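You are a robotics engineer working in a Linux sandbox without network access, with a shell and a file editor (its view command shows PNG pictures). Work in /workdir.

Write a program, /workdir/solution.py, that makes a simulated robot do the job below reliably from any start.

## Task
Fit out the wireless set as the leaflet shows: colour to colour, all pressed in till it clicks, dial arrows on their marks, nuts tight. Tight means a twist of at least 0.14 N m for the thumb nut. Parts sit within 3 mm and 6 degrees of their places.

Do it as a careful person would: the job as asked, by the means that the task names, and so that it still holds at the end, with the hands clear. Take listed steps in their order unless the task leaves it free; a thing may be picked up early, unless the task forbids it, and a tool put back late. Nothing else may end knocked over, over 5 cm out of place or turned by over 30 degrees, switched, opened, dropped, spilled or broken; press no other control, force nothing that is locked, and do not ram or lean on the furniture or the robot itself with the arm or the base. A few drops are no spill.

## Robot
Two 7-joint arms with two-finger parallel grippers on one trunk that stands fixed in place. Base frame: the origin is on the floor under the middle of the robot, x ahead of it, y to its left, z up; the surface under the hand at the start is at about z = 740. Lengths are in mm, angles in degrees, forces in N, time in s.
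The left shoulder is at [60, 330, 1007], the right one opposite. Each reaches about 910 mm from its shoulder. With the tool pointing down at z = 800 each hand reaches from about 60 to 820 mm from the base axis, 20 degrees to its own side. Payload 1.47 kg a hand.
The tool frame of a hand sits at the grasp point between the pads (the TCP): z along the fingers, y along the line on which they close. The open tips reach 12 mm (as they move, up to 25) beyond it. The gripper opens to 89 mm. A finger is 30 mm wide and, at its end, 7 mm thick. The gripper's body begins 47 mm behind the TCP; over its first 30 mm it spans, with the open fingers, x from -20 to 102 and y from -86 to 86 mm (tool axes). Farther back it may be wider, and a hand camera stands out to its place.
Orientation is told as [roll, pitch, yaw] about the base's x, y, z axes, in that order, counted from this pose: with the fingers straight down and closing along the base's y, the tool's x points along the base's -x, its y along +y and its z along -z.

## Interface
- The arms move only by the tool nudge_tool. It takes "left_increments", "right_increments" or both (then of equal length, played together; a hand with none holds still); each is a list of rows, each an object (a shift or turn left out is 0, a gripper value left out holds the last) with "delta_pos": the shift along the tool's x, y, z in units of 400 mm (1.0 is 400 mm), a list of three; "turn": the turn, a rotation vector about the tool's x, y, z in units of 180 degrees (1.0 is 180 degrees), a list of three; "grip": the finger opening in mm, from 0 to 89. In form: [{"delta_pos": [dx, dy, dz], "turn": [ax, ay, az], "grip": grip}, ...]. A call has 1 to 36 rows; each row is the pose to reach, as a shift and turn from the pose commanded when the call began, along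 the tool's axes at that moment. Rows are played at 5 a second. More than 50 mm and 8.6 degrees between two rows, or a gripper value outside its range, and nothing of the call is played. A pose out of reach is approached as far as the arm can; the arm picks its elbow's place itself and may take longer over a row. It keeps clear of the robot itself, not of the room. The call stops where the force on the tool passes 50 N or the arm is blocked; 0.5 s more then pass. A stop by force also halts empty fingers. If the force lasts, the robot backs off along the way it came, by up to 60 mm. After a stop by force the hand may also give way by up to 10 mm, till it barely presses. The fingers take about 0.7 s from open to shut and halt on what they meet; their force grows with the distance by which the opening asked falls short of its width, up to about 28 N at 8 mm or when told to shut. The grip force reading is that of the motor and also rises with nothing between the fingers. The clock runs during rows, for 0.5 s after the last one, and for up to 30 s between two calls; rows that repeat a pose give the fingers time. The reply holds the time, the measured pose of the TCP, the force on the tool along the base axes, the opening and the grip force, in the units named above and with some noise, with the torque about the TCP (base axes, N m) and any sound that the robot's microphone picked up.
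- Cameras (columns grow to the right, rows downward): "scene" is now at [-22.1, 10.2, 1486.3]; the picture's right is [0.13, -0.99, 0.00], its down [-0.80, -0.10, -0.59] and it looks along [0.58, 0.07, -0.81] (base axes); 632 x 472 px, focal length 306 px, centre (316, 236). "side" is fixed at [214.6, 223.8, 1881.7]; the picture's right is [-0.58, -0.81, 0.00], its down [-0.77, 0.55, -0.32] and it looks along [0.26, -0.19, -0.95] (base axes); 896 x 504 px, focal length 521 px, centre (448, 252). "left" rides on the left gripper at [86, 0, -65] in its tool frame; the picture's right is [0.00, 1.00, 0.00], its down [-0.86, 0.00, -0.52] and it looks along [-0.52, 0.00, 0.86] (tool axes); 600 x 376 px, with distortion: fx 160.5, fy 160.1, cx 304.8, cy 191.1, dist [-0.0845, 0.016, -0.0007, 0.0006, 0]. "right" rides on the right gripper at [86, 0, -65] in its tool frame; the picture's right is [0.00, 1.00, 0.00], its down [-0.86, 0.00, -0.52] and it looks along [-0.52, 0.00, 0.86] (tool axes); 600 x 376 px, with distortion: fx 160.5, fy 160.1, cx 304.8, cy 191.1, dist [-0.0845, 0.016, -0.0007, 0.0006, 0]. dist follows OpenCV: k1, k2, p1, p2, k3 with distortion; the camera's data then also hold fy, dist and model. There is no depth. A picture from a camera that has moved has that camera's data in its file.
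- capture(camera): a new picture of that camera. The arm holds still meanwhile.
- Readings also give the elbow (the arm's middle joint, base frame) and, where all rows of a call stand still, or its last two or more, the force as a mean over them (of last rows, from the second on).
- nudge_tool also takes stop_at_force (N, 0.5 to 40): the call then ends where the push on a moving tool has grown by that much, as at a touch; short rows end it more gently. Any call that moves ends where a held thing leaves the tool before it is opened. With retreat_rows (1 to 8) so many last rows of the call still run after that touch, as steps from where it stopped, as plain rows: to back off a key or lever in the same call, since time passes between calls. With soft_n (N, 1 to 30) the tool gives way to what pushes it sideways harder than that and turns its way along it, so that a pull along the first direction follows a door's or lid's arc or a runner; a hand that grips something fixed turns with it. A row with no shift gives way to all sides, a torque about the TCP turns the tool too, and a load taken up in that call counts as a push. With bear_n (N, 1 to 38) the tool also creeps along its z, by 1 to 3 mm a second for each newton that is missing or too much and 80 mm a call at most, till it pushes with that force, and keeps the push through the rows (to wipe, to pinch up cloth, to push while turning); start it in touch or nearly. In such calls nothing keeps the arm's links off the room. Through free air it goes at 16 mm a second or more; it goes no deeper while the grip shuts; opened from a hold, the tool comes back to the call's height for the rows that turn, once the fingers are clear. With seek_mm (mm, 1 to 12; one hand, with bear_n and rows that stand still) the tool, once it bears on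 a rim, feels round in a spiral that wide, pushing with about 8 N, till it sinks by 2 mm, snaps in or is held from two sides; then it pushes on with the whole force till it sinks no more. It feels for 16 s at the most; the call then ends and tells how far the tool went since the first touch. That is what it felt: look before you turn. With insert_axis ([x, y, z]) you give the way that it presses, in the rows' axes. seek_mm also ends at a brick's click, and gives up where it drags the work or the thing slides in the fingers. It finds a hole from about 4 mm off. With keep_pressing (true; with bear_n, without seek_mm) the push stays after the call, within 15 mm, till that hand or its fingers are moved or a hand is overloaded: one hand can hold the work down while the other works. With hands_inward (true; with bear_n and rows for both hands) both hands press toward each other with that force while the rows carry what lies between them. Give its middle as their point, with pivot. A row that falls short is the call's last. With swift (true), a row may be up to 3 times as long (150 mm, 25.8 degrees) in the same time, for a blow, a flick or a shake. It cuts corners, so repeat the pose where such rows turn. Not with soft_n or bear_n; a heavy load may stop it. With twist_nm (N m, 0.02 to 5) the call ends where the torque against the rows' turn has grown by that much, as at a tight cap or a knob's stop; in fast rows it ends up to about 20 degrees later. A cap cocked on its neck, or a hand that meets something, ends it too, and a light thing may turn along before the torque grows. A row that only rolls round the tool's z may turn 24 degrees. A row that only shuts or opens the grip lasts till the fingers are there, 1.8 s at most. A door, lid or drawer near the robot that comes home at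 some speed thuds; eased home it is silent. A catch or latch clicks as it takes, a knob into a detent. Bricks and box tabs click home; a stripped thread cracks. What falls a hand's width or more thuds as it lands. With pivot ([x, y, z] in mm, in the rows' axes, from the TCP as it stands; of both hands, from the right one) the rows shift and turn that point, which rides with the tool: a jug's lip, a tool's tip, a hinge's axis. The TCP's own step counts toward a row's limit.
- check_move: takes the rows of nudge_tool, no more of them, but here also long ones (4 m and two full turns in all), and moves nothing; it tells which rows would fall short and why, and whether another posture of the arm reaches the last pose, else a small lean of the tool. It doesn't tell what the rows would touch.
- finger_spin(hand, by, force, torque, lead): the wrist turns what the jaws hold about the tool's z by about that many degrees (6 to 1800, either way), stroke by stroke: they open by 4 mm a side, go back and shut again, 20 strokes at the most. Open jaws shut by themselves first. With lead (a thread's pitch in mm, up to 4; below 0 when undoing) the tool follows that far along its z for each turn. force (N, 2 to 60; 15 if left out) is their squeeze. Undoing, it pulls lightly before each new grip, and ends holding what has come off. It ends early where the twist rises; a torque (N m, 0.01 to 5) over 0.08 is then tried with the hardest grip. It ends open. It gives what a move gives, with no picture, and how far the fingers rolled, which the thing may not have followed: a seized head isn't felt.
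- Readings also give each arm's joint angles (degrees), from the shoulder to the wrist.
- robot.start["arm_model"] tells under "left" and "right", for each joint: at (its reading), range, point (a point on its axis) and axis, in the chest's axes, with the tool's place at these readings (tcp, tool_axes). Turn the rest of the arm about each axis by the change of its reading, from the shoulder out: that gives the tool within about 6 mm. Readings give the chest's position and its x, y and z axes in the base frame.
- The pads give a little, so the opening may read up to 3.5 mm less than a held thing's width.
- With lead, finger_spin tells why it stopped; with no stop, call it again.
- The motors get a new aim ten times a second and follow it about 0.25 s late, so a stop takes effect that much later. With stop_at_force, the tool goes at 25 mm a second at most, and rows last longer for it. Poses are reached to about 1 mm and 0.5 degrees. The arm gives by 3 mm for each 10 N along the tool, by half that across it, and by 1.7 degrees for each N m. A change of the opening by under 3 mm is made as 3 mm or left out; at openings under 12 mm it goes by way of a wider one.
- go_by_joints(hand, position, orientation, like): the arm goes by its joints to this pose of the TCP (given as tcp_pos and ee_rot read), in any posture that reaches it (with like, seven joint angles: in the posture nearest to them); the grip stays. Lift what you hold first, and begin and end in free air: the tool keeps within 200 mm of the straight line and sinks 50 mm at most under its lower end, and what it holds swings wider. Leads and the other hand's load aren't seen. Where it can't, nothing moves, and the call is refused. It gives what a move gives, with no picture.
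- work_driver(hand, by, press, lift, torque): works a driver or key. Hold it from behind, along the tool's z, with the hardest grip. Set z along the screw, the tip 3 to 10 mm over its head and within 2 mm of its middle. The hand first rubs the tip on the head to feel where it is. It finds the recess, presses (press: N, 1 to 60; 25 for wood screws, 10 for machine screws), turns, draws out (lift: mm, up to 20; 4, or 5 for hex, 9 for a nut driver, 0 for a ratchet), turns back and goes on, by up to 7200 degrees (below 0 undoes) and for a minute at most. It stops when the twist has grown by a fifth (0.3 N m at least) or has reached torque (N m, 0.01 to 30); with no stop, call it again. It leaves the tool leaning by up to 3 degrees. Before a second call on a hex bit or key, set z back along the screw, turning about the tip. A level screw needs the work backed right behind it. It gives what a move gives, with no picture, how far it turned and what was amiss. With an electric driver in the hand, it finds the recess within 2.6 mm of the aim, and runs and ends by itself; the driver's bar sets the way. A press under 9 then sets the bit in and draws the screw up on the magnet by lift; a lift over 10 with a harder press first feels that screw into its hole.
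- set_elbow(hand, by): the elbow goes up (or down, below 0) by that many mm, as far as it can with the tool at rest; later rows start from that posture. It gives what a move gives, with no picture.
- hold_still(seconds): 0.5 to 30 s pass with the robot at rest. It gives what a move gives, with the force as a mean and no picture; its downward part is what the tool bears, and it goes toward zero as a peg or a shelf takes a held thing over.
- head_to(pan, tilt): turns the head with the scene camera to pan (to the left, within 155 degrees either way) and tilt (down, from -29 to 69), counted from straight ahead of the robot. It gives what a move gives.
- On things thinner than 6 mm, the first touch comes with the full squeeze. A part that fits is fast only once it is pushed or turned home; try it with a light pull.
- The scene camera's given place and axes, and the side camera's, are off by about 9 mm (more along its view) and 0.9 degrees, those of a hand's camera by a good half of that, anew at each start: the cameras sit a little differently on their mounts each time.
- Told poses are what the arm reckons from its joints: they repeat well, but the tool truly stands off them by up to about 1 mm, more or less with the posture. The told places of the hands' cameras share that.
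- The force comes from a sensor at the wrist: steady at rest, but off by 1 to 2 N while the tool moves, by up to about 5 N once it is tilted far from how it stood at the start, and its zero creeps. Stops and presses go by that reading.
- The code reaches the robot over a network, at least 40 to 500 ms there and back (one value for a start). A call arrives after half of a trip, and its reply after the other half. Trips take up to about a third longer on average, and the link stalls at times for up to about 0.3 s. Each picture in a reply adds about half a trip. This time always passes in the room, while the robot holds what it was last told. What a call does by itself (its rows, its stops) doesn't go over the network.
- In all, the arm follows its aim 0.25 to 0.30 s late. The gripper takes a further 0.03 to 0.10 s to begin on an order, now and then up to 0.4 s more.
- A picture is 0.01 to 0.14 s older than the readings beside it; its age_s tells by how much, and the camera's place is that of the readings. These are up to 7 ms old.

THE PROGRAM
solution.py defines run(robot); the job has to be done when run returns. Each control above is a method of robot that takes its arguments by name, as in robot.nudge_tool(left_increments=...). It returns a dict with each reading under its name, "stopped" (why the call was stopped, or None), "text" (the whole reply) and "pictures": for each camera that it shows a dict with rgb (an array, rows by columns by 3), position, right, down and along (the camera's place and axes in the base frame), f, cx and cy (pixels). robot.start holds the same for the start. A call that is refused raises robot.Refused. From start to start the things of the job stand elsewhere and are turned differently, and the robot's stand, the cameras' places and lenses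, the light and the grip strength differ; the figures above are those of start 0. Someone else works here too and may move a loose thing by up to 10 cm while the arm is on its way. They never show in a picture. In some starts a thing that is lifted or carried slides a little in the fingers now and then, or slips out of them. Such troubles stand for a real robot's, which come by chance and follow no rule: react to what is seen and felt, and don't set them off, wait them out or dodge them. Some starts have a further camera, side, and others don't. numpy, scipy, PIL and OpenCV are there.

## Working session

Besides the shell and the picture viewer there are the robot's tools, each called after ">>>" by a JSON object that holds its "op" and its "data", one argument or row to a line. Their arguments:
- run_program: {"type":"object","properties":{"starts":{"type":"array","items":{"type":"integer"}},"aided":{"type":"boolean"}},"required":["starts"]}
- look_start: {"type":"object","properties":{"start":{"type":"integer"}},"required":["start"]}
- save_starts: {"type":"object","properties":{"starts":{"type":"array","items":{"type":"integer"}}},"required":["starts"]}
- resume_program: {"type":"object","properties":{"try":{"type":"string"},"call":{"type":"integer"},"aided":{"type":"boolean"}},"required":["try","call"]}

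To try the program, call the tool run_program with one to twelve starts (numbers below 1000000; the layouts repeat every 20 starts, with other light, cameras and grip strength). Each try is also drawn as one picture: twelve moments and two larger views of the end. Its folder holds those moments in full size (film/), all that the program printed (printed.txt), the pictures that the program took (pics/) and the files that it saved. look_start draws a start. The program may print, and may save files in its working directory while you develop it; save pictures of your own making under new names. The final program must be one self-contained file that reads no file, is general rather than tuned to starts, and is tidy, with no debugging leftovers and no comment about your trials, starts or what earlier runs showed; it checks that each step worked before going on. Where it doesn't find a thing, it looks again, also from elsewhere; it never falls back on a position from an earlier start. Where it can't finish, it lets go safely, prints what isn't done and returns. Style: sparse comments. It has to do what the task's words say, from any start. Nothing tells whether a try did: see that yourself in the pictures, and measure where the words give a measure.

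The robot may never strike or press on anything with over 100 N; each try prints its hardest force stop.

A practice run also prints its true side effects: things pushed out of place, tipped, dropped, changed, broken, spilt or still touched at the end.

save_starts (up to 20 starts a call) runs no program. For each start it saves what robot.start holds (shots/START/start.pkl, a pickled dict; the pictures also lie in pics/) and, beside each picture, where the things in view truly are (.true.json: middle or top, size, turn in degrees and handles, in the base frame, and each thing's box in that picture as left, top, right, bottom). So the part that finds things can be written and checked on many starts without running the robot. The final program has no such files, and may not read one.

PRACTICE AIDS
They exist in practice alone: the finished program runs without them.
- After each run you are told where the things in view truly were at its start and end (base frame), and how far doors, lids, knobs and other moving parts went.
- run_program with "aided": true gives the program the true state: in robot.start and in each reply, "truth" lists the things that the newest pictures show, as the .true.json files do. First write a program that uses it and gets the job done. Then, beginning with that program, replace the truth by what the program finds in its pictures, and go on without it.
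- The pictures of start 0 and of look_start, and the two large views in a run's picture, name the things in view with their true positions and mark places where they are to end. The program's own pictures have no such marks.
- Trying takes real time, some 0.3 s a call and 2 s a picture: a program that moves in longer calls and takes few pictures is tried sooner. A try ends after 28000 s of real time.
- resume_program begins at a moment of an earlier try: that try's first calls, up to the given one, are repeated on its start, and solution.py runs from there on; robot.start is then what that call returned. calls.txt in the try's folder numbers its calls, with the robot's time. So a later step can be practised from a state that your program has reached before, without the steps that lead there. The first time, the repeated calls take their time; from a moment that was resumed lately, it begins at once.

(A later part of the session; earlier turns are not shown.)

View /tmp/a.png

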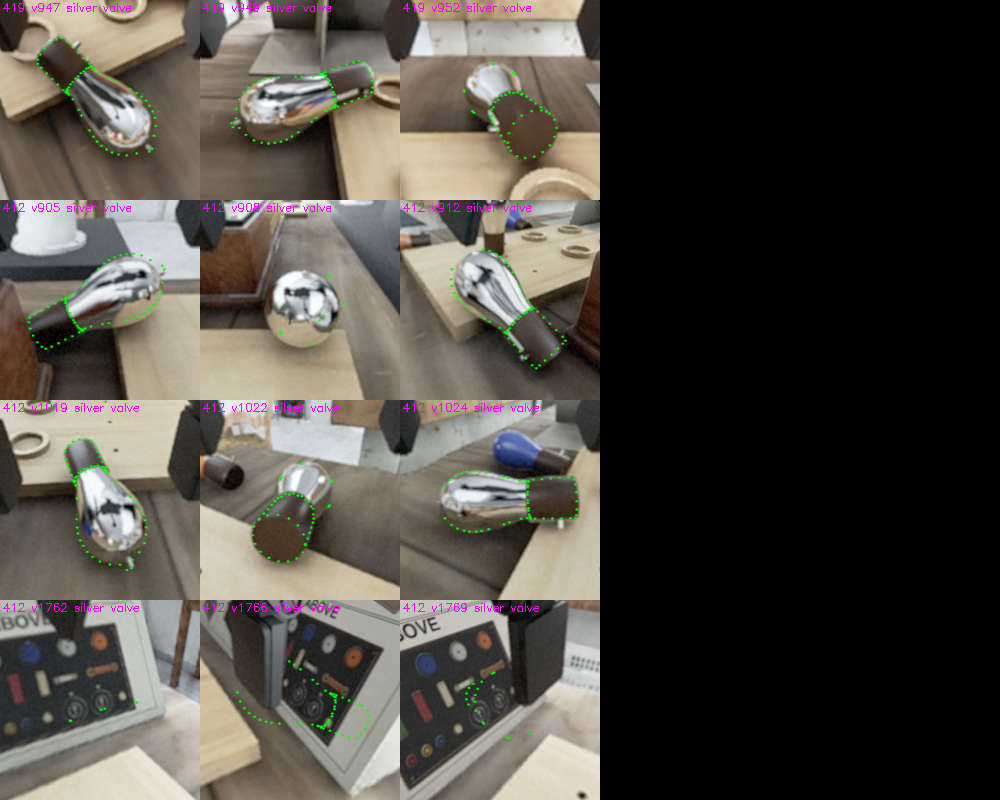

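```bash
cd /workdir && wc -l src/*.py && cat src/j_arm.py
```

```text
   105 src/a_geom.py
    66 src/b_kin.py
    88 src/c_solid.py
    99 src/d_view.py
   145 src/e_case.py
   136 src/f_shape.py
    94 src/g_fit.py
   130 src/h_room.py
   221 src/i_find.py
   247 src/j_arm.py
   132 src/k_grasp.py
   192 src/l_plan.py
   333 src/m_look.py
   394 src/n_job.py
  2382 total
# ---------------------------------------------------------------- the arms

CAMERA = pose(np.array([[0, 1, 0], [-0.8551, 0, -0.5184], [-0.5184, 0, 0.8551]]).T, [86, 0, -65])
BODY = np.array([(x, y, -63, 17) for x in (-6, 6) for y in (-33, 0, 33)]
                + [(0, -20, -105, 33), (0, 20, -105, 33), (0, 0, -145, 46), (0, 0, -200, 47), (0, 0, -255, 50), (92, 0, -74, 19), (62, 0, -105, 18)], float)
LIMB = np.array([np.eye(7)[a] * (1 - share) + np.eye(7)[b] * share
                 for a, b, share in ((4, 3, 0), (4, 3, 0.25), (4, 3, 0.5), (4, 3, 0.75), (4, 3, 1), (2, 0, 0.1), (2, 0, 0.5))])
LIMB_RADII = np.array([70, 62, 62, 62, 68, 62, 62.0])
TRUNK = post(75, 700, 1070, 60, 330) + post(75, 700, 1070, 60, -330) + post(60, 700, 1560, -30, 0) + box((-300, 160), (-700, 700), (0, 745))


def finger_spheres(width):
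    """Centres and radii of spheres that fill both fingers; the first eight are the tips' corners."""
    finger = [(x, y, 0, 0) for x in (-15, 15) for y in (0, 7)] + [(x, 3.5, 3.5, 3.5) for x in (-11.5, -4, 4, 11.5)]
    finger += [(x, 4.5, back, 4.5) for x in (-10.5, 0, 10.5) for back in (12, 22, 33)]
    finger += [(x, 8.5, back, 8.5) for x in (-5, 5) for back in (48, 61)] + [(0, 19, 62, 10), (0, 31, 72, 11)]
    return np.array([(x, side * (width / 2 + y), tip_reach(width) - back, r) for x, y, back, r in finger for side in (-1, 1)])


FINGERS = np.array([finger_spheres(width) for width in range(90)])


def clearance(frames, spheres, world):
    return np.min(world.distance(carry(frames, spheres[..., :3])) - spheres[..., 3], axis=-1)


def balls(centres, radii):
    return Solids(pose(pos=centres), np.outer(radii, (0.95, 0.95, 0.9)), np.ones(len(radii)))


class Arm:
    def __init__(self, robot, hand, state):
        self.robot, self.hand, self.state, self.camera = robot, hand, state, Camera()
        self.kin = Kinematics(robot.start["arm_model"][hand], pose(np.array(state["chest axes"]).T, state["chest position"]))
        self.side = np.sign(self.kin.shoulder[1])
        self.aim, self.stopped, self.trail = self.tool, None, []
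        self.load, self.hold, self.grasp = None, None, None

    @property
    def tool(self):
        return pose(from_angles(self.state[f"{self.hand}_ee_rot"]), self.state[f"{self.hand}_tcp_pos"])

    @property
    def q(self):
        return np.array(self.state[f"{self.hand}_joint angles"], float)

    @property
    def width(self):
        return self.state[f"{self.hand}_grip_width"]

    @property
    def clicks(self):
        return self.state["clicks"]

    def call(self, control, **arguments):
        try:
            reply = getattr(self.robot, control)(**arguments)
        except self.robot.Refused as refusal:
            raise Trouble(f"{control} was refused: {refusal}") from None
        self.state.update({key: value for key, value in reply.items() if key.startswith(HANDS)})
        self.listen(reply)
        self.stopped = reply["stopped"]
        if self.load:
            self.load.frame = self.tool @ self.hold

    def listen(self, reply):
        self.state["clicks"] += any(line.startswith("heard") and ("snap" in line or "click" in line) for line in reply["text"].splitlines())

    def capture(self):
        reply = self.robot.capture(camera=self.hand)
        self.listen(reply)
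        return View(self.camera, reply["pictures"][self.hand], self.tool, self.width)

    def rows(self, targets, grip=None, step=30.0):
        """Rows that lead from the commanded pose through the targets."""
        frames = [self.aim]
        for target in targets:
            start, way = frames[-1], untwist(inverse(frames[-1]) @ target)
            count = int(max(1, np.ceil(np.linalg.norm(way[:3]) / step), np.ceil(np.linalg.norm(way[3:]) / min(8, step))))
            frames += [between(start, target, (k + 1) / count) for k in range(count)]
        if len(frames) > 37:
            return self.rows(targets, grip, step * 1.1)
        ways = [untwist(inverse(self.aim) @ frame) for frame in frames[1:]]
        extra = {} if grip is None else {"grip": float(np.clip(grip, 0, 89))}
        return [{"delta_pos": (way[:3] / 400).tolist(), "turn": (way[3:] / 180).tolist(), **extra} for way in ways]

    def arrive(self, target):
        miss = untwist(inverse(target) @ self.tool)
        there = not self.stopped and np.linalg.norm(miss[:3]) < 1.6 and np.linalg.norm(miss[3:]) < 1
        self.aim = target if there else self.tool
        return there

    def nudge(self, *targets, grip=None, step=30.0, **options):
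        """Move in straight lines; gives whether the tool got there."""
        self.call("nudge_tool", **{f"{self.hand}_increments": self.rows(targets, grip, step)}, **options)
        return self.arrive(targets[-1])

    def move(self, *targets, grip=None, step=10.0):
        """Move through free air, and make up for a miss."""
        if not (self.nudge(*targets, grip=grip, step=step) or self.stopped):
            self.nudge(targets[-1], step=step)
        if self.stopped:
            raise Trouble(f"the {self.hand} hand was stopped: {self.stopped}")

    def bear(self, force, seek):
        """Feel downward for a hole and push into it."""
        down = (-self.aim[2, :3]).tolist()
        self.call("nudge_tool", **{f"{self.hand}_increments": self.rows([self.aim] * 3)}, bear_n=force, seek_mm=seek, insert_axis=down)
        self.aim = self.tool

    def push(self, depth, force):
        """Press straight down till the force has grown by so much, and ease off."""
        deep = shifted(self.aim, -depth * Z)
        self.nudge(deep, stop_at_force=force, step=1.35)
        if not self.stopped:
            self.aim = deep
            self.nudge(self.tool, step=5)

    def grip(self, width):
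        self.call("nudge_tool", **{f"{self.hand}_increments": [{"grip": float(np.clip(width, 0, 89))}]})

    def spheres(self):
        load = [] if self.load is None else [np.pad(carry(self.hold, self.load.kind.shape.skin[::5, :3]), ((0, 0), (0, 1)), constant_values=3)]
        return np.concatenate([finger_spheres(self.width)[np.r_[0:8, 34:46]], BODY] + load)

    def solids(self):
        limb = balls(LIMB @ self.kin.forward(self.q)[1], LIMB_RADII)
        hand = (gripper_solids(self.width) + balls(BODY[6:, :3], BODY[6:, 3])).moved(self.tool)
        return limb + hand + (self.load.solids if self.load else Solids())

    def limb_clearance(self, places, world):
        return np.min((world + TRUNK).distance(LIMB[:5] @ places) - LIMB_RADII[:5], axis=-1)

    def reach(self, tools, world, near=None, step=10.0, cling=1.0, spare=4.0):
        """For each tool pose the cost of its best posture (infinite without one), and that posture."""
        costs, best = np.full(len(tools), np.inf), np.zeros((len(tools), 7))
        index, q, slack = self.kin.postures(tools, step) if len(tools) else ([], None, None)
        if not len(index):
            return costs, best
        places, room = self.kin.forward(q)[1], np.minimum(q - self.kin.low, self.kin.high - q)
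        cost = (np.sum((np.maximum(25 - room, 0) / 12) ** 2, axis=1) + (np.maximum(30 - slack, 0) / 16) ** 2 + (np.maximum(slack - 390, 0) / 45) ** 2
                + (np.maximum(20 - np.abs(q[:, 5]), 0) / 12) ** 2 + (np.maximum(1300 - places[:, 3, 2], 0) / 170) ** 2
                + (np.maximum(8 - np.abs(q[:, 1]), 0) / 8) ** 2 + (q[:, 2] / 80) ** 2 + np.abs(q[:, 4]) / 200)
        if near is not None:
            cost += cling * (np.max(np.abs(q - near), axis=1) / 100 + np.sum(np.abs(q - near)[:, :6], axis=1) / 300)
        order = np.lexsort((cost, index))
        order = order[(np.arange(len(order)) - np.searchsorted(index[order], index[order]) < 6) & (slack[order] > spare) & (room[order].min(axis=1) > 6)]
        order = order[self.limb_clearance(places[order], world[world.halves.max(axis=1) > 50]) > 8][::-1]
        costs[index[order]], best[index[order]] = cost[order], q[order]
        return costs, best

    def room_at(self, q, world):
        """The tool's places in these postures, and how far the arm keeps from things and from itself."""
        tools, places = self.kin.forward(q)
        spheres = self.spheres()
        points = carry(tools, spheres[:, :3])
        own = np.linalg.norm(points[:, :, None] - (LIMB[3:] @ places)[:, None], axis=-1) - LIMB_RADII[3:]
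        hand = np.minimum((world + TRUNK).distance(points), own.min(axis=-1) + 20) - spheres[:, 3]
        return tools[:, :3, 3], np.minimum(hand.min(axis=-1), self.limb_clearance(places, world))

    def way_cost(self, a, b, world, bounds):
        """What it costs to turn the joints evenly from a to b: more for passing near things, infinite for coming too near."""
        turn = np.abs(b - a).max()
        points, gap = self.room_at(np.linspace(a, b, int(turn / 4) + 3), world)
        gone = np.linspace(0, 1, len(gap)) * (np.linalg.norm(points[-1] - points[0]) + turn)
        need, wish = (np.minimum(most, np.minimum(gap[0] + rate * gone, gap[-1] + rate * gone[::-1]) - 3) for most, rate in ((16, 0.1), (45, 0.25)))
        outside = 0 if bounds is None else np.sum(~bounds(points) & (np.minimum(gone, gone[::-1]) > 70))
        return turn + 40 + np.maximum(wish - gap, 0).sum() + 30 * outside if np.all(gap >= need) else np.inf

    def stations(self, start, goal, world, spare):
        """Postures by which a way may pass: above its ends, high over the table, where the arm came by, and so many at random."""
        dice, found = np.random.default_rng(spare), []
        for q, tool in zip((start, goal), self.kin.forward([start, goal])[0]):
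            inward = unit((np.array([480, self.side * 100, 0]) - tool[:3, 3]) * (1, 1, 0))
            lifts = shifted(tool, np.array([(up * Z + aside * inward) for up in (0, 50, 110, 190, 280) for aside in (0, 60, 140)])[1:])
            found += [self.reach(lifts, world, q, 4.0, 3.0)]
        high = pose(spin(Z, np.arange(0, 360, 45))[:, None] @ TOOL_DOWN, [(430, self.side * y, 1080) for y in (0, 180, 360)])
        found += [self.reach(high.reshape(-1, 4, 4), world, (start + goal) / 2)]
        anywhere = np.linspace(start, goal, spare) + dice.normal(0, 25, (spare, 7))
        anywhere = anywhere[(self.kin.margin(anywhere) > 8) & np.all(self.kin.forward(anywhere)[0][:, (0, 2), 3] > (230, 900), axis=1)]
        postures = np.concatenate([q[np.isfinite(cost)] for cost, q in found] + [anywhere])
        points, gap = self.room_at(postures, world)
        return [*postures[(gap > 20) & (points[:, 2] < 1250)], *self.trail[-8:]]

    def find_way(self, goal, world, bounds):
        """The postures along the cheapest clear way to the goal; a stretch is checked only once a way needs it."""
        start = self.q
        if self.way_cost(start, goal, world, bounds) < np.abs(goal - start).max() + 80:
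            return [goal]
        for spare in (0, 400):
            nodes = [start, goal, *self.stations(start, goal, world, spare)]
            costs, known = np.abs(np.array(nodes)[:, None] - nodes).max(axis=-1) + 40, set()
            while len(known) < 200 + spare:
                before, way = dijkstra(costs, indices=1, return_predecessors=True)[1], [0]
                while way[-1] not in (1, -9999):
                    way.append(before[way[-1]])
                if way[-1] != 1:
                    break
                unknown = [pair for pair in zip(way, way[1:]) if pair not in known]
                if not unknown:
                    return [nodes[k] for k in way[1:]]
                for a, b in sorted(unknown, key=min):
                    costs[a, b] = costs[b, a] = self.way_cost(nodes[a], nodes[b], world, bounds)
                    known.add((a, b))
                    if np.isinf(costs[a, b]):
                        break
        raise Trouble("no clear way")

    def astray(self, q):
        """Whether the arm is far from this posture; the first and third joints may stand in for each other."""
        off = self.q - q
        return np.abs(np.r_[off[[1, 3, 4, 5, 6]], off[0] + off[2], off[0] / 3]).max() > 15

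    def swing(self, q, tool):
        """Go by the joints, in stages short enough to keep near straight lines."""
        path, turn = self.kin.forward(np.linspace(self.q, q, 11))[0], np.abs(q - self.q).max()
        points = path[:, :3, 3]
        bulge = np.linalg.norm(points - np.linspace(points[0], points[-1], 11), axis=1).max()
        if bulge < 140 and points[:, 2].min() > points[[0, -1], 2].min() - 30:
            with suppress(Trouble):
                self.call("go_by_joints", hand=self.hand, position=tool[:3, 3].tolist(), orientation=to_angles(tool[:3, :3]), like=q.tolist())
                return self.arrive(tool)
        if turn < 30:
            return self.nudge(*path[2:-1:2], tool, step=20)
        half = (self.q + q) / 2
        self.swing(half, path[5])
        if not (self.stopped or self.astray(half)):
            self.swing(q, tool)

    def travel(self, q, tool, world, bounds, stages):
        """Follow a clear way of at most so many stages to the tool pose, planning anew where the arm strays from it."""
        for _ in range(3):
            way = self.find_way(q, world, bounds)
            if len(way) > stages:
                raise Trouble("the way is too winding")
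            for via in way:
                self.trail.append(self.q)
                self.swing(via, tool if via is q else self.kin.forward(via)[0])
                if self.stopped:
                    raise Trouble(f"the {self.hand} arm was stopped: {self.stopped}")
                if self.astray(via):
                    break
            if np.abs(untwist(inverse(tool) @ self.tool)).max() < 5:
                return
        raise Trouble(f"the {self.hand} arm did not get there")
```

```bash
cd /workdir && cat src/n_job.py
```

```text
# ---------------------------------------------------------------- handling

SLIDES = [(0, 0, 0), (4, 0, 0), (-4, 0, 0), (0, 4, 0), (0, -4, 0), (0, 0, 12), (0, 0, -12)]


def widest(tool, width, world, most=20):
    """The opening, up to so much over this width, that leaves the most room on both sides of each finger."""
    openings = np.minimum(width + np.arange(4, most + 1, 1.0), 89)
    fingers = np.array([finger_spheres(opening) for opening in openings])
    tops = world.frames[:, 2, 3] + dot(np.abs(world.frames[:, 2, :3]), world.halves)
    gaps = clearance(tool, fingers, world[tops > carry(tool, fingers[0, :8, :3])[:, 2].min()])
    return openings[np.minimum(gaps, (openings - width) / 2).argmax()]


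def fit_hold(arm, views):
    """The held part's pose as the views show it, its match, and the match of the pose in which it is taken to be."""
    kind, cover = arm.load.kind, gripper_solids(arm.width).grown(0.5).moved(arm.tool)
    starts = arm.tool @ np.array([twist([x, 0, z, 0, tilt, 0]) for x, z, tilt in SLIDES]) @ arm.hold
    frames = np.r_[refine(kind.shape, starts[:1], views, (2, 1.5, 1), cover, stiff(0.4, 0.5)),
                   refine(kind.shape, starts, views, (4, 3, 2, 1.5, 1), cover, stiff((2, 0.5, 2), (0.5, 4, 0.5), arm.tool[:3, :3]))]
    scores = match(kind, frames, views, cover)
    return frames[scores.argmax()], scores.max(), scores[0]


class Handler(Lookout):
    """Picks parts up, passes them from hand to hand and lays them down."""

    def near_hand(self, arm, part):
        """What the fingers have to keep clear of, the part aside."""
        other = self.other(arm)
        return self.planner.world(part).near(part.frame[:3, 3], 350) + (gripper_solids(other.width).moved(other.tool) if other.load else Solids())

    def close_on(self, part, grip, views=()):
        """Bring the open fingers about the part and shut them; the views are the other hand's, if that holds it."""
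        arm, kind = grip.arm, part.kind
        tool, world = part.frame @ grip.frame, self.near_hand(arm, part)
        opening = widest(tool, grip.width, world)
        away = way_out(arm, tool, opening, world + part.solids)
        self.go(arm, shifted(tool, away), tool)
        view, cover = arm.capture(), world.grown(-0.7).near(tool[:3, 3], 200)
        if view.shows(carry(part.frame, kind.shape.hull), cover).mean() > 0.4:
            frame = refine(kind.shape, part.frame[None], [view, *views], (3, 2, 1.5), cover, stiff(1.0, 1.0) if views else stiff((1.5, 1.5, 0.3), 0.5))
            if not views and part.troubles < 3 and match(kind, frame, [view], cover)[0] < 0.45 * min(part.score, kind.sure):
                raise Trouble(f"the {kind.name} has moved")
            shift = frame[0, :3, 3] - part.frame[:3, 3]
            tool = shifted(tool, shift * min(1, 3 / np.linalg.norm(shift + 1e-6)))
        arm.move(shifted(tool, away), shifted(tool, away / 2), grip=opening, step=12)
        arm.nudge(tool, stop_at_force=7, step=4)
        blocked = np.linalg.norm(arm.tool[:3, 3] - tool[:3, 3]) > 3
        if not blocked:
            arm.grip(0)
        if blocked or not (6 if grip.askew else grip.width - 4.5) < arm.width < grip.width + 3:
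            arm.grip(opening)
            arm.move(shifted(tool, away))
            raise Trouble(f"the {kind.name} was not caught")
        arm.load, arm.hold, arm.grasp = part, inverse(grip.frame), grip

    def check_load(self, arm):
        if arm.load and (arm.width < 4 or "left the tool" in (arm.stopped or "")):
            part, arm.load = arm.load, None
            if not self.other(arm).load:
                part.fall()
            raise Trouble(f"the {part.kind.name} slipped out")
        if arm.load and not arm.grasp.askew and arm.width < arm.grasp.width - 7:
            arm.grasp.askew = True
            raise Trouble(f"the {arm.load.kind.name} has shifted in the fingers")

    def pick_up(self, part, grip):
        arm = grip.arm
        part.missed.append(part.frame @ grip.frame)
        self.use(arm)
        self.close_on(part, grip)
        part.missed = []
        start = arm.aim
        arm.move(shifted(start, 12 * Z), step=4)
        arm.move(shifted(start, 55 * Z), step=20)
        self.check_load(arm)

    def middle(self):
        return np.array([self.room.near + 130, np.clip(self.room.case[1, 3], 0, 60), 990])

    def views_of_load(self, arm):
        part = arm.load
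        side = part.frame[:3, 0] if part.kind.sort == "valve" else -arm.tool[:3, 0]
        views = self.look(part.frame[:3, 3], part.kind.size, 2, wanted=[side + 0.4 * Z], downs=(5, 25, 45), distances=(85, 120, 160))
        self.park(self.other(arm))
        return views

    def study_hold(self, arm, helped=False):
        """Check how the part sits in the fingers, in doubt with the other hand's camera; gives the case's frame as this hand sees it."""
        self.check_load(arm)
        part, kind, views = arm.load, arm.load.kind, [arm.capture()]
        over_case = CASE.moved(self.room.case).distance(part.frame[:3, 3]) < 100
        case = self.follow_case(views)[0] if over_case else self.room.case
        frame, best, kept = fit_hold(arm, views)
        moved = np.abs(untwist(inverse(part.frame) @ frame))
        if helped or best < 0.4 * kind.sure or (best > 1.15 * kept and (moved[:3].max() > 2.2 or moved[3:].max() > 6)):
            more = self.views_of_load(arm) if arm.side * part.frame[1, 3] < 200 else []
            more = [corrected(view, self.follow_case([view])[0], case) if over_case else view for view in more]
            if len(more) < 2:
                tools = pose(spin(Z, np.arange(0, 360, 30)) @ arm.tool[:3, :3], self.middle())
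                self.go(arm, tools[arm.reach(tools, self.world(arm), arm.q)[0].argmin()])
                self.check_load(arm)
                views, more = [arm.capture()], self.views_of_load(arm)
            views += more
            frame, best, _ = fit_hold(arm, views)
            if more and best > 0.6 * kind.sure:
                part.frame = frame
        if kind.keyed:
            frame, plainness = best_spin(kind, part.frame, views, self.cover(part), 25)
            part.frame = frame if plainness > 0.33 else part.frame
        arm.hold = inverse(arm.tool) @ part.frame
        return case

    def let_go(self, arm):
        part, arm.load = arm.load, None
        world = self.near_hand(arm, part)
        opening = widest(arm.tool, arm.grasp.width, world, 14)
        arm.grip(opening)
        start, away = arm.tool, way_out(arm, arm.tool, opening, world + part.solids, 50)
        arm.nudge(shifted(arm.aim, away / 5), step=5)
        arm.move(shifted(start, away))

    def hand_over(self, giver, grip):
        part, taker, world = giver.load, grip.arm, self.planner.world()
        frames = pose(Rotation.random(1500, 0).as_matrix(), self.middle() + self.planner.dice.uniform(-55, 55, (1500, 3)))
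        tools = [frames @ inverse(giver.hold), frames @ grip.frame]
        facing = sum(arm.side * tool[:, 1, 2] + np.maximum(tool[:, 2, 2], 0) for arm, tool in zip((giver, taker), tools))
        facing[np.minimum(*(clearance(tool, BODY, world + TRUNK) for tool in tools)) < 45] = np.inf
        best = np.argsort(facing)[:250]
        first, second = (arm.reach(tool[best], world, arm.q, cling=0.5)[0] for arm, tool in zip((giver, taker), tools))
        cost = first + second + frames[best, 2, 3] / 100 + facing[best]
        if np.isinf(cost.min()):
            raise Trouble("the hands can't meet")
        self.go(giver, tools[0][best[cost.argmin()]])
        self.study_hold(giver)
        self.close_on(part, grip, [giver.capture()])
        self.let_go(giver)
        self.check_load(taker)
        self.park(giver)

    def over(self, arms, tools, width, height, world):
        """Bring one of the arms to so high above the handiest of these tool poses; gives the arm and that pose's index."""
        path = shifted(tools[:, None], np.outer(np.linspace(0, height, 4), Z))
        gaps = np.minimum(clearance(path, finger_spheres(width), world), clearance(path, BODY, world) / 2).min(axis=1)
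        risk = np.where(gaps > -1, np.maximum(5 - gaps, 0) ** 2 / 3 + (angle_between(tools[:, :3, 2], -Z) / 60) ** 2, np.inf)
        costs = risk + [sum(arm.reach(path[:, k], world, arm.q)[0] for k in (0, -1)) / 2 for arm in arms]
        for flat in np.argsort(costs, axis=None)[:min(4, np.isfinite(costs).sum())]:
            arm, pick = arms[flat // len(tools)], flat % len(tools)
            self.check_load(arm)
            with suppress(Trouble):
                self.use(arm)
                self.go(arm, path[pick, -1], tools[pick])
                return arm, pick
        raise Trouble("there is no room for the hand")

    def hover(self, arm, targets, height, helped=False):
        """Carry the part to so high above the handiest of these poses and check on it; gives that pose as this hand sees it."""
        case = None
        for _ in range(2):
            tools = targets @ inverse(arm.hold)
            pick = self.over([arm], tools, arm.width + 4, height + 15, self.planner.world())[1]
            arm.move(shifted(tools[pick], height * Z))
            case = self.study_hold(arm, helped or arm.load.kind.sort == "valve") if case is None else case
            if np.abs(untwist(inverse(shifted(targets[pick], height * Z)) @ arm.load.frame)).max() < 8:
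                break
        return case @ inverse(self.room.case) @ targets[pick]

    def lay_down(self, arm, targets):
        part, height = arm.load, 40 if arm.grasp.askew else 18
        target = self.hover(arm, targets, height)
        tool = target @ inverse(arm.hold)
        arm.move(shifted(tool, height * Z))
        arm.nudge(shifted(tool, 6 * Z), stop_at_force=4, step=4)
        if not arm.stopped:
            arm.nudge(shifted(tool, -6 * Z), stop_at_force=3, step=1.2)
        self.check_load(arm)
        self.let_go(arm)
        part.frame = target
        if arm.grasp.askew:
            part.fall()

    def get_rid_of(self, arm):
        """Lay the load down in the open: as it rests if that can be done, else in any way."""
        part, world = arm.load, self.planner.world()
        rests = [tilt for tilt in part.kind.rests if tilt != 46]
        for tilts, count in ((rests, 2), (rests, 8), ((60, 120), 4), ((30, 150), 4), ((0, 180), 8)):
            places = [rest @ part.kind.grasps.copies for tilt in tilts
                      for rest in self.planner.resting_places(part, tilt, part.frame[:3, 3], world, count)]
            arm.grasp.askew |= tilts is not rests
            with suppress(Trouble):
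                if places:
                    self.lay_down(arm, np.concatenate(places))
            if not arm.load:
                return
        for _ in range(3):
            arm.nudge(shifted(arm.aim, -100 * Z), stop_at_force=4, step=4)
            if arm.stopped:
                break
        self.let_go(arm)
        part.fall()

    def recover(self):
        """Put down whatever is held, and look for whatever fell."""
        for arm in self.arms:
            with suppress(Trouble):
                self.check_load(arm)
            with suppress(Trouble):
                if arm.load and self.other(arm).load:
                    self.let_go(arm)
                if arm.load:
                    self.get_rid_of(arm)
        for part in self.parts:
            if part.fell_at is not None:
                place, part.fell_at = part.fell_at, None
                self.seek_near(part, place)


# ---------------------------------------------------------------- the job

class Fitter(Handler):
    """Brings the parts into their seats and makes them fast."""

    def insert(self, arm, seat, targets):
        """Feel the held part into its seat and push; gives whether it clicked."""
        part, kind, clicks = arm.load, seat.kind, arm.clicks
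        trials = [(0, 0)] * 2 + {"valve": [(0, 9), (0, -9)], "cartridge": [(1.6, 0), (-1.6, 0), (0, 0)]}.get(kind.sort, [(0, 0)])
        for trial, (slide, turn) in enumerate(trials):
            if not (slide or turn):
                target = self.hover(arm, targets, seat.entry + 12, trial > 0)
            home = target @ twist([0, 0, slide, 0, 0, turn])
            tool = home @ inverse(arm.hold)
            arm.move(shifted(tool, (seat.entry + 12) * Z), shifted(tool, (seat.entry + 3) * Z), step=6)
            arm.bear(12 if seat.snaps else 10, 3 + min(trial, 2))
            self.check_load(arm)
            off = part.frame[:3, 3] - home[:3, 3]
            entered = -6 < off[2] < seat.snug and np.linalg.norm(off[:2]) < 6
            if entered and seat.snaps and arm.clicks == clicks:
                arm.push(off[2] + 27, 35)
                self.check_load(arm)
            if arm.clicks > clicks or (entered and (kind.name != "cartridge" or trial + 1 == len(trials))):
                return arm.clicks > clicks
            arm.move(shifted(arm.tool, (seat.entry + 12 + tool[2, 3] - arm.tool[2, 3]) * Z), step=6)
        raise Trouble(f"the {kind.name} did not go in")

    def stand_over(self, place, width, part, leans=(0,)):
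        """Bring the handier hand, pointing down at this opening, above the place; gives the arm and its pose with the tips there."""
        rots = (spin(Z, np.arange(0, 360, 15))[:, None] @ spin(Y, np.array(leans)) @ TOOL_DOWN).reshape(-1, 3, 3)
        tools = pose(rots, place - tip_reach(width) * rots[:, :, 2])
        arm, pick = self.over(self.arms, tools, width, 50, self.planner.ground(part) + self.room.walls())
        arm.move(arm.aim, shifted(tools[pick], 30 * Z), grip=width, step=5)
        return arm, tools[pick]

    def press_home(self, part):
        """Press on the part's top with shut fingers; gives whether it clicked."""
        top = np.r_[part.frame[:2, 3], carry(part.frame, part.kind.shape.hull)[:, 2].max()]
        try:
            arm, tool = self.stand_over(top, 0, part)
        except Trouble:
            arm, tool = self.stand_over(top, 0, part, (-24, -12, 12, 24))
        clicks = arm.clicks
        arm.move(shifted(tool, 8 * Z))
        arm.push(48, 40)
        arm.move(shifted(tool, 40 * Z))
        return arm.clicks > clicks

    def tighten(self, part):
        """Spin the nut down its stud; gives whether it came tight."""
        arm, tool = self.stand_over(part.frame[:3, 3] - 3 * Z, 32, part)
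        arm.nudge(tool, stop_at_force=8, step=5)
        for _ in range(4):
            arm.call("finger_spin", hand=arm.hand, by=1800, torque=0.2, lead=0.8)
            if arm.stopped:
                break
        tight, arm.aim = "torque" in (arm.stopped or ""), arm.tool
        arm.move(shifted(arm.aim, 45 * Z))
        return tight

    def height_in(self, part, seat):
        """How far close pictures show the part above its place in the seat; None if it is not in the seat."""
        kind, home = part.kind, self.room.case @ seat.frame
        if kind.round and abs(home[2, 2]) > 0.99:
            home = home @ pose(spin(Z, angle_about(Z, home[:3, 0], part.frame[:3, 0])))
        views = self.look(home[:3, 3], kind.size, 2, without=[part], downs=(35, 52))
        views = [corrected(view, self.follow_case([view])[0], self.room.case) for view in views]
        cover = self.planner.ground(part).grown(-0.7).near(home[:3, 3], 200)
        frames = refine(kind.shape, shifted(home, np.outer(np.arange(0, seat.snug + 3, 2), Z)), views, (3, 2, 1.5), cover, stiff((0.5, 0.5, 2), 1.5))
        scores = match(kind, frames, views, cover)
        part.frame, part.score = frames[scores.argmax()], scores.max()
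        off = part.frame[:3, 3] - home[:3, 3]
        return off[2] if part.score > 0.6 * kind.sure and np.linalg.norm(off[:2]) < 2.5 and off[2] < seat.snug + 3 else None

    def make_fast(self, part, seat):
        """Press or screw a part that stands in its seat home; gives whether it is home."""
        for tries in range(3):
            height = self.height_in(part, seat)
            if height is None or part.kind.name == "link":
                return height is not None and height < 3
            if part.kind.name == "nut":
                if self.tighten(part) and (self.height_in(part, seat) or 0) < 2.5:
                    return True
            elif (height < 1.5 if tries == 2 else self.press_home(part)):
                return True
        return False

    def set_arrow(self, part, seat):
        """Turn a seated dial till its arrow is on the mark; gives whether it is."""
        home = self.room.case @ seat.frame
        for tries in range(3):
            views = self.look(home[:3, 3], 25, 2, without=[part], downs=(52, 70))
            part.frame, plainness = best_spin(part.kind, home, views, self.cover(part))
            error = angle_about(Z, part.frame[:3, 0], home[:3, 0])
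            if abs(error) < 2.5 + tries or tries == 2 or plainness < 0.3:
                return abs(error) < 5.5 and plainness >= 0.3
            arm, tool = self.stand_over(home[:3, 3] - 3 * Z, 46, part)
            arm.nudge(tool, stop_at_force=8, step=5)
            arm.grip(0)
            arm.nudge(arm.aim @ pose(spin(Z, -error)), twist_nm=0.6, step=2)
            arm.grip(46)
            arm.move(shifted(arm.tool, 45 * Z))

    def bring(self, part, move):
        arm, seat = move.grips[-1].arm, move.seat
        self.pick_up(part, move.grips[0])
        if len(move.grips) > 1:
            self.hand_over(move.grips[0].arm, move.grips[1])
        if not seat:
            return self.lay_down(arm, move.target @ (part.kind.grasps.copies if abs(move.target[2, 2]) > 0.99 else pose()[None]))
        clicked = self.insert(arm, seat, move.target[None] if part.kind.keyed else move.target @ part.kind.grasps.copies)
        part.seat = seat if clicked else None
        self.let_go(arm)
        if not (clicked or self.make_fast(part, seat)):
            raise Trouble(f"the {part.kind.name} is not fast")
        part.seat, part.frame = seat, self.room.case @ seat.frame

    def advance(self, part, seat):
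        """One more move toward filling the seat."""
        views = self.inspect(part)
        move = self.planner.route(part, seat, not part.kind.keyed or self.find_key(part, views))
        for neighbour in self.planner.in_the_way(part) if move.cost > 14 else ():
            if np.isfinite(self.planner.put_aside(neighbour, part.frame[:3, 3]).cost):
                self.inspect(neighbour)
                part, move = neighbour, self.planner.put_aside(neighbour, part.frame[:3, 3])
                break
        taking = self.planner.takings(part).min() if np.isfinite(move.cost) else np.inf
        cost, grip = self.planner.snatch(part) if taking > 7 else (np.inf, None)
        if cost + 5 < taking:
            self.pick_up(part, grip)
            return self.recover()
        if np.isinf(move.cost):
            raise Trouble(f"the {part.kind.name} can't be taken")
        self.bring(part, move)

    def fill(self, seat):
        """Fill the seat, trying again after each trouble."""
        for _ in range(10):
            part = next((part for part in self.parts if part.seat is seat), None) or self.locate(seat.kind)
            if part is None:
                return
            try:
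                if not part.seat:
                    self.advance(part, seat)
                if part.seat:
                    seat.done = part.kind.name != "dial" or self.set_arrow(part, seat)
                    return
            except Trouble:
                part.troubles += 1
                with suppress(Trouble):
                    self.recover()
                if part.troubles % 3 == 0 and self.sweeps < MOST_SWEEPS:
                    if part.frame is not None and not part.seat and part.score < part.kind.sure:
                        self.lose(part)
                    self.review()

    def fit_out(self, seats):
        self.survey()
        for seat in seats:
            self.fill(seat)
        for seat in seats:
            if not any(part.seat is seat for part in self.parts):
                self.fill(seat)
        for arm in self.arms:
            self.park(arm)


def run(robot):
    seats = leaflet()
    try:
        Fitter(robot).fit_out(seats)
    except Trouble as trouble:
        print("Gave up:", trouble)
    for seat in seats:
        if not seat.done:
            print("Not done:", seat.kind.name)
```

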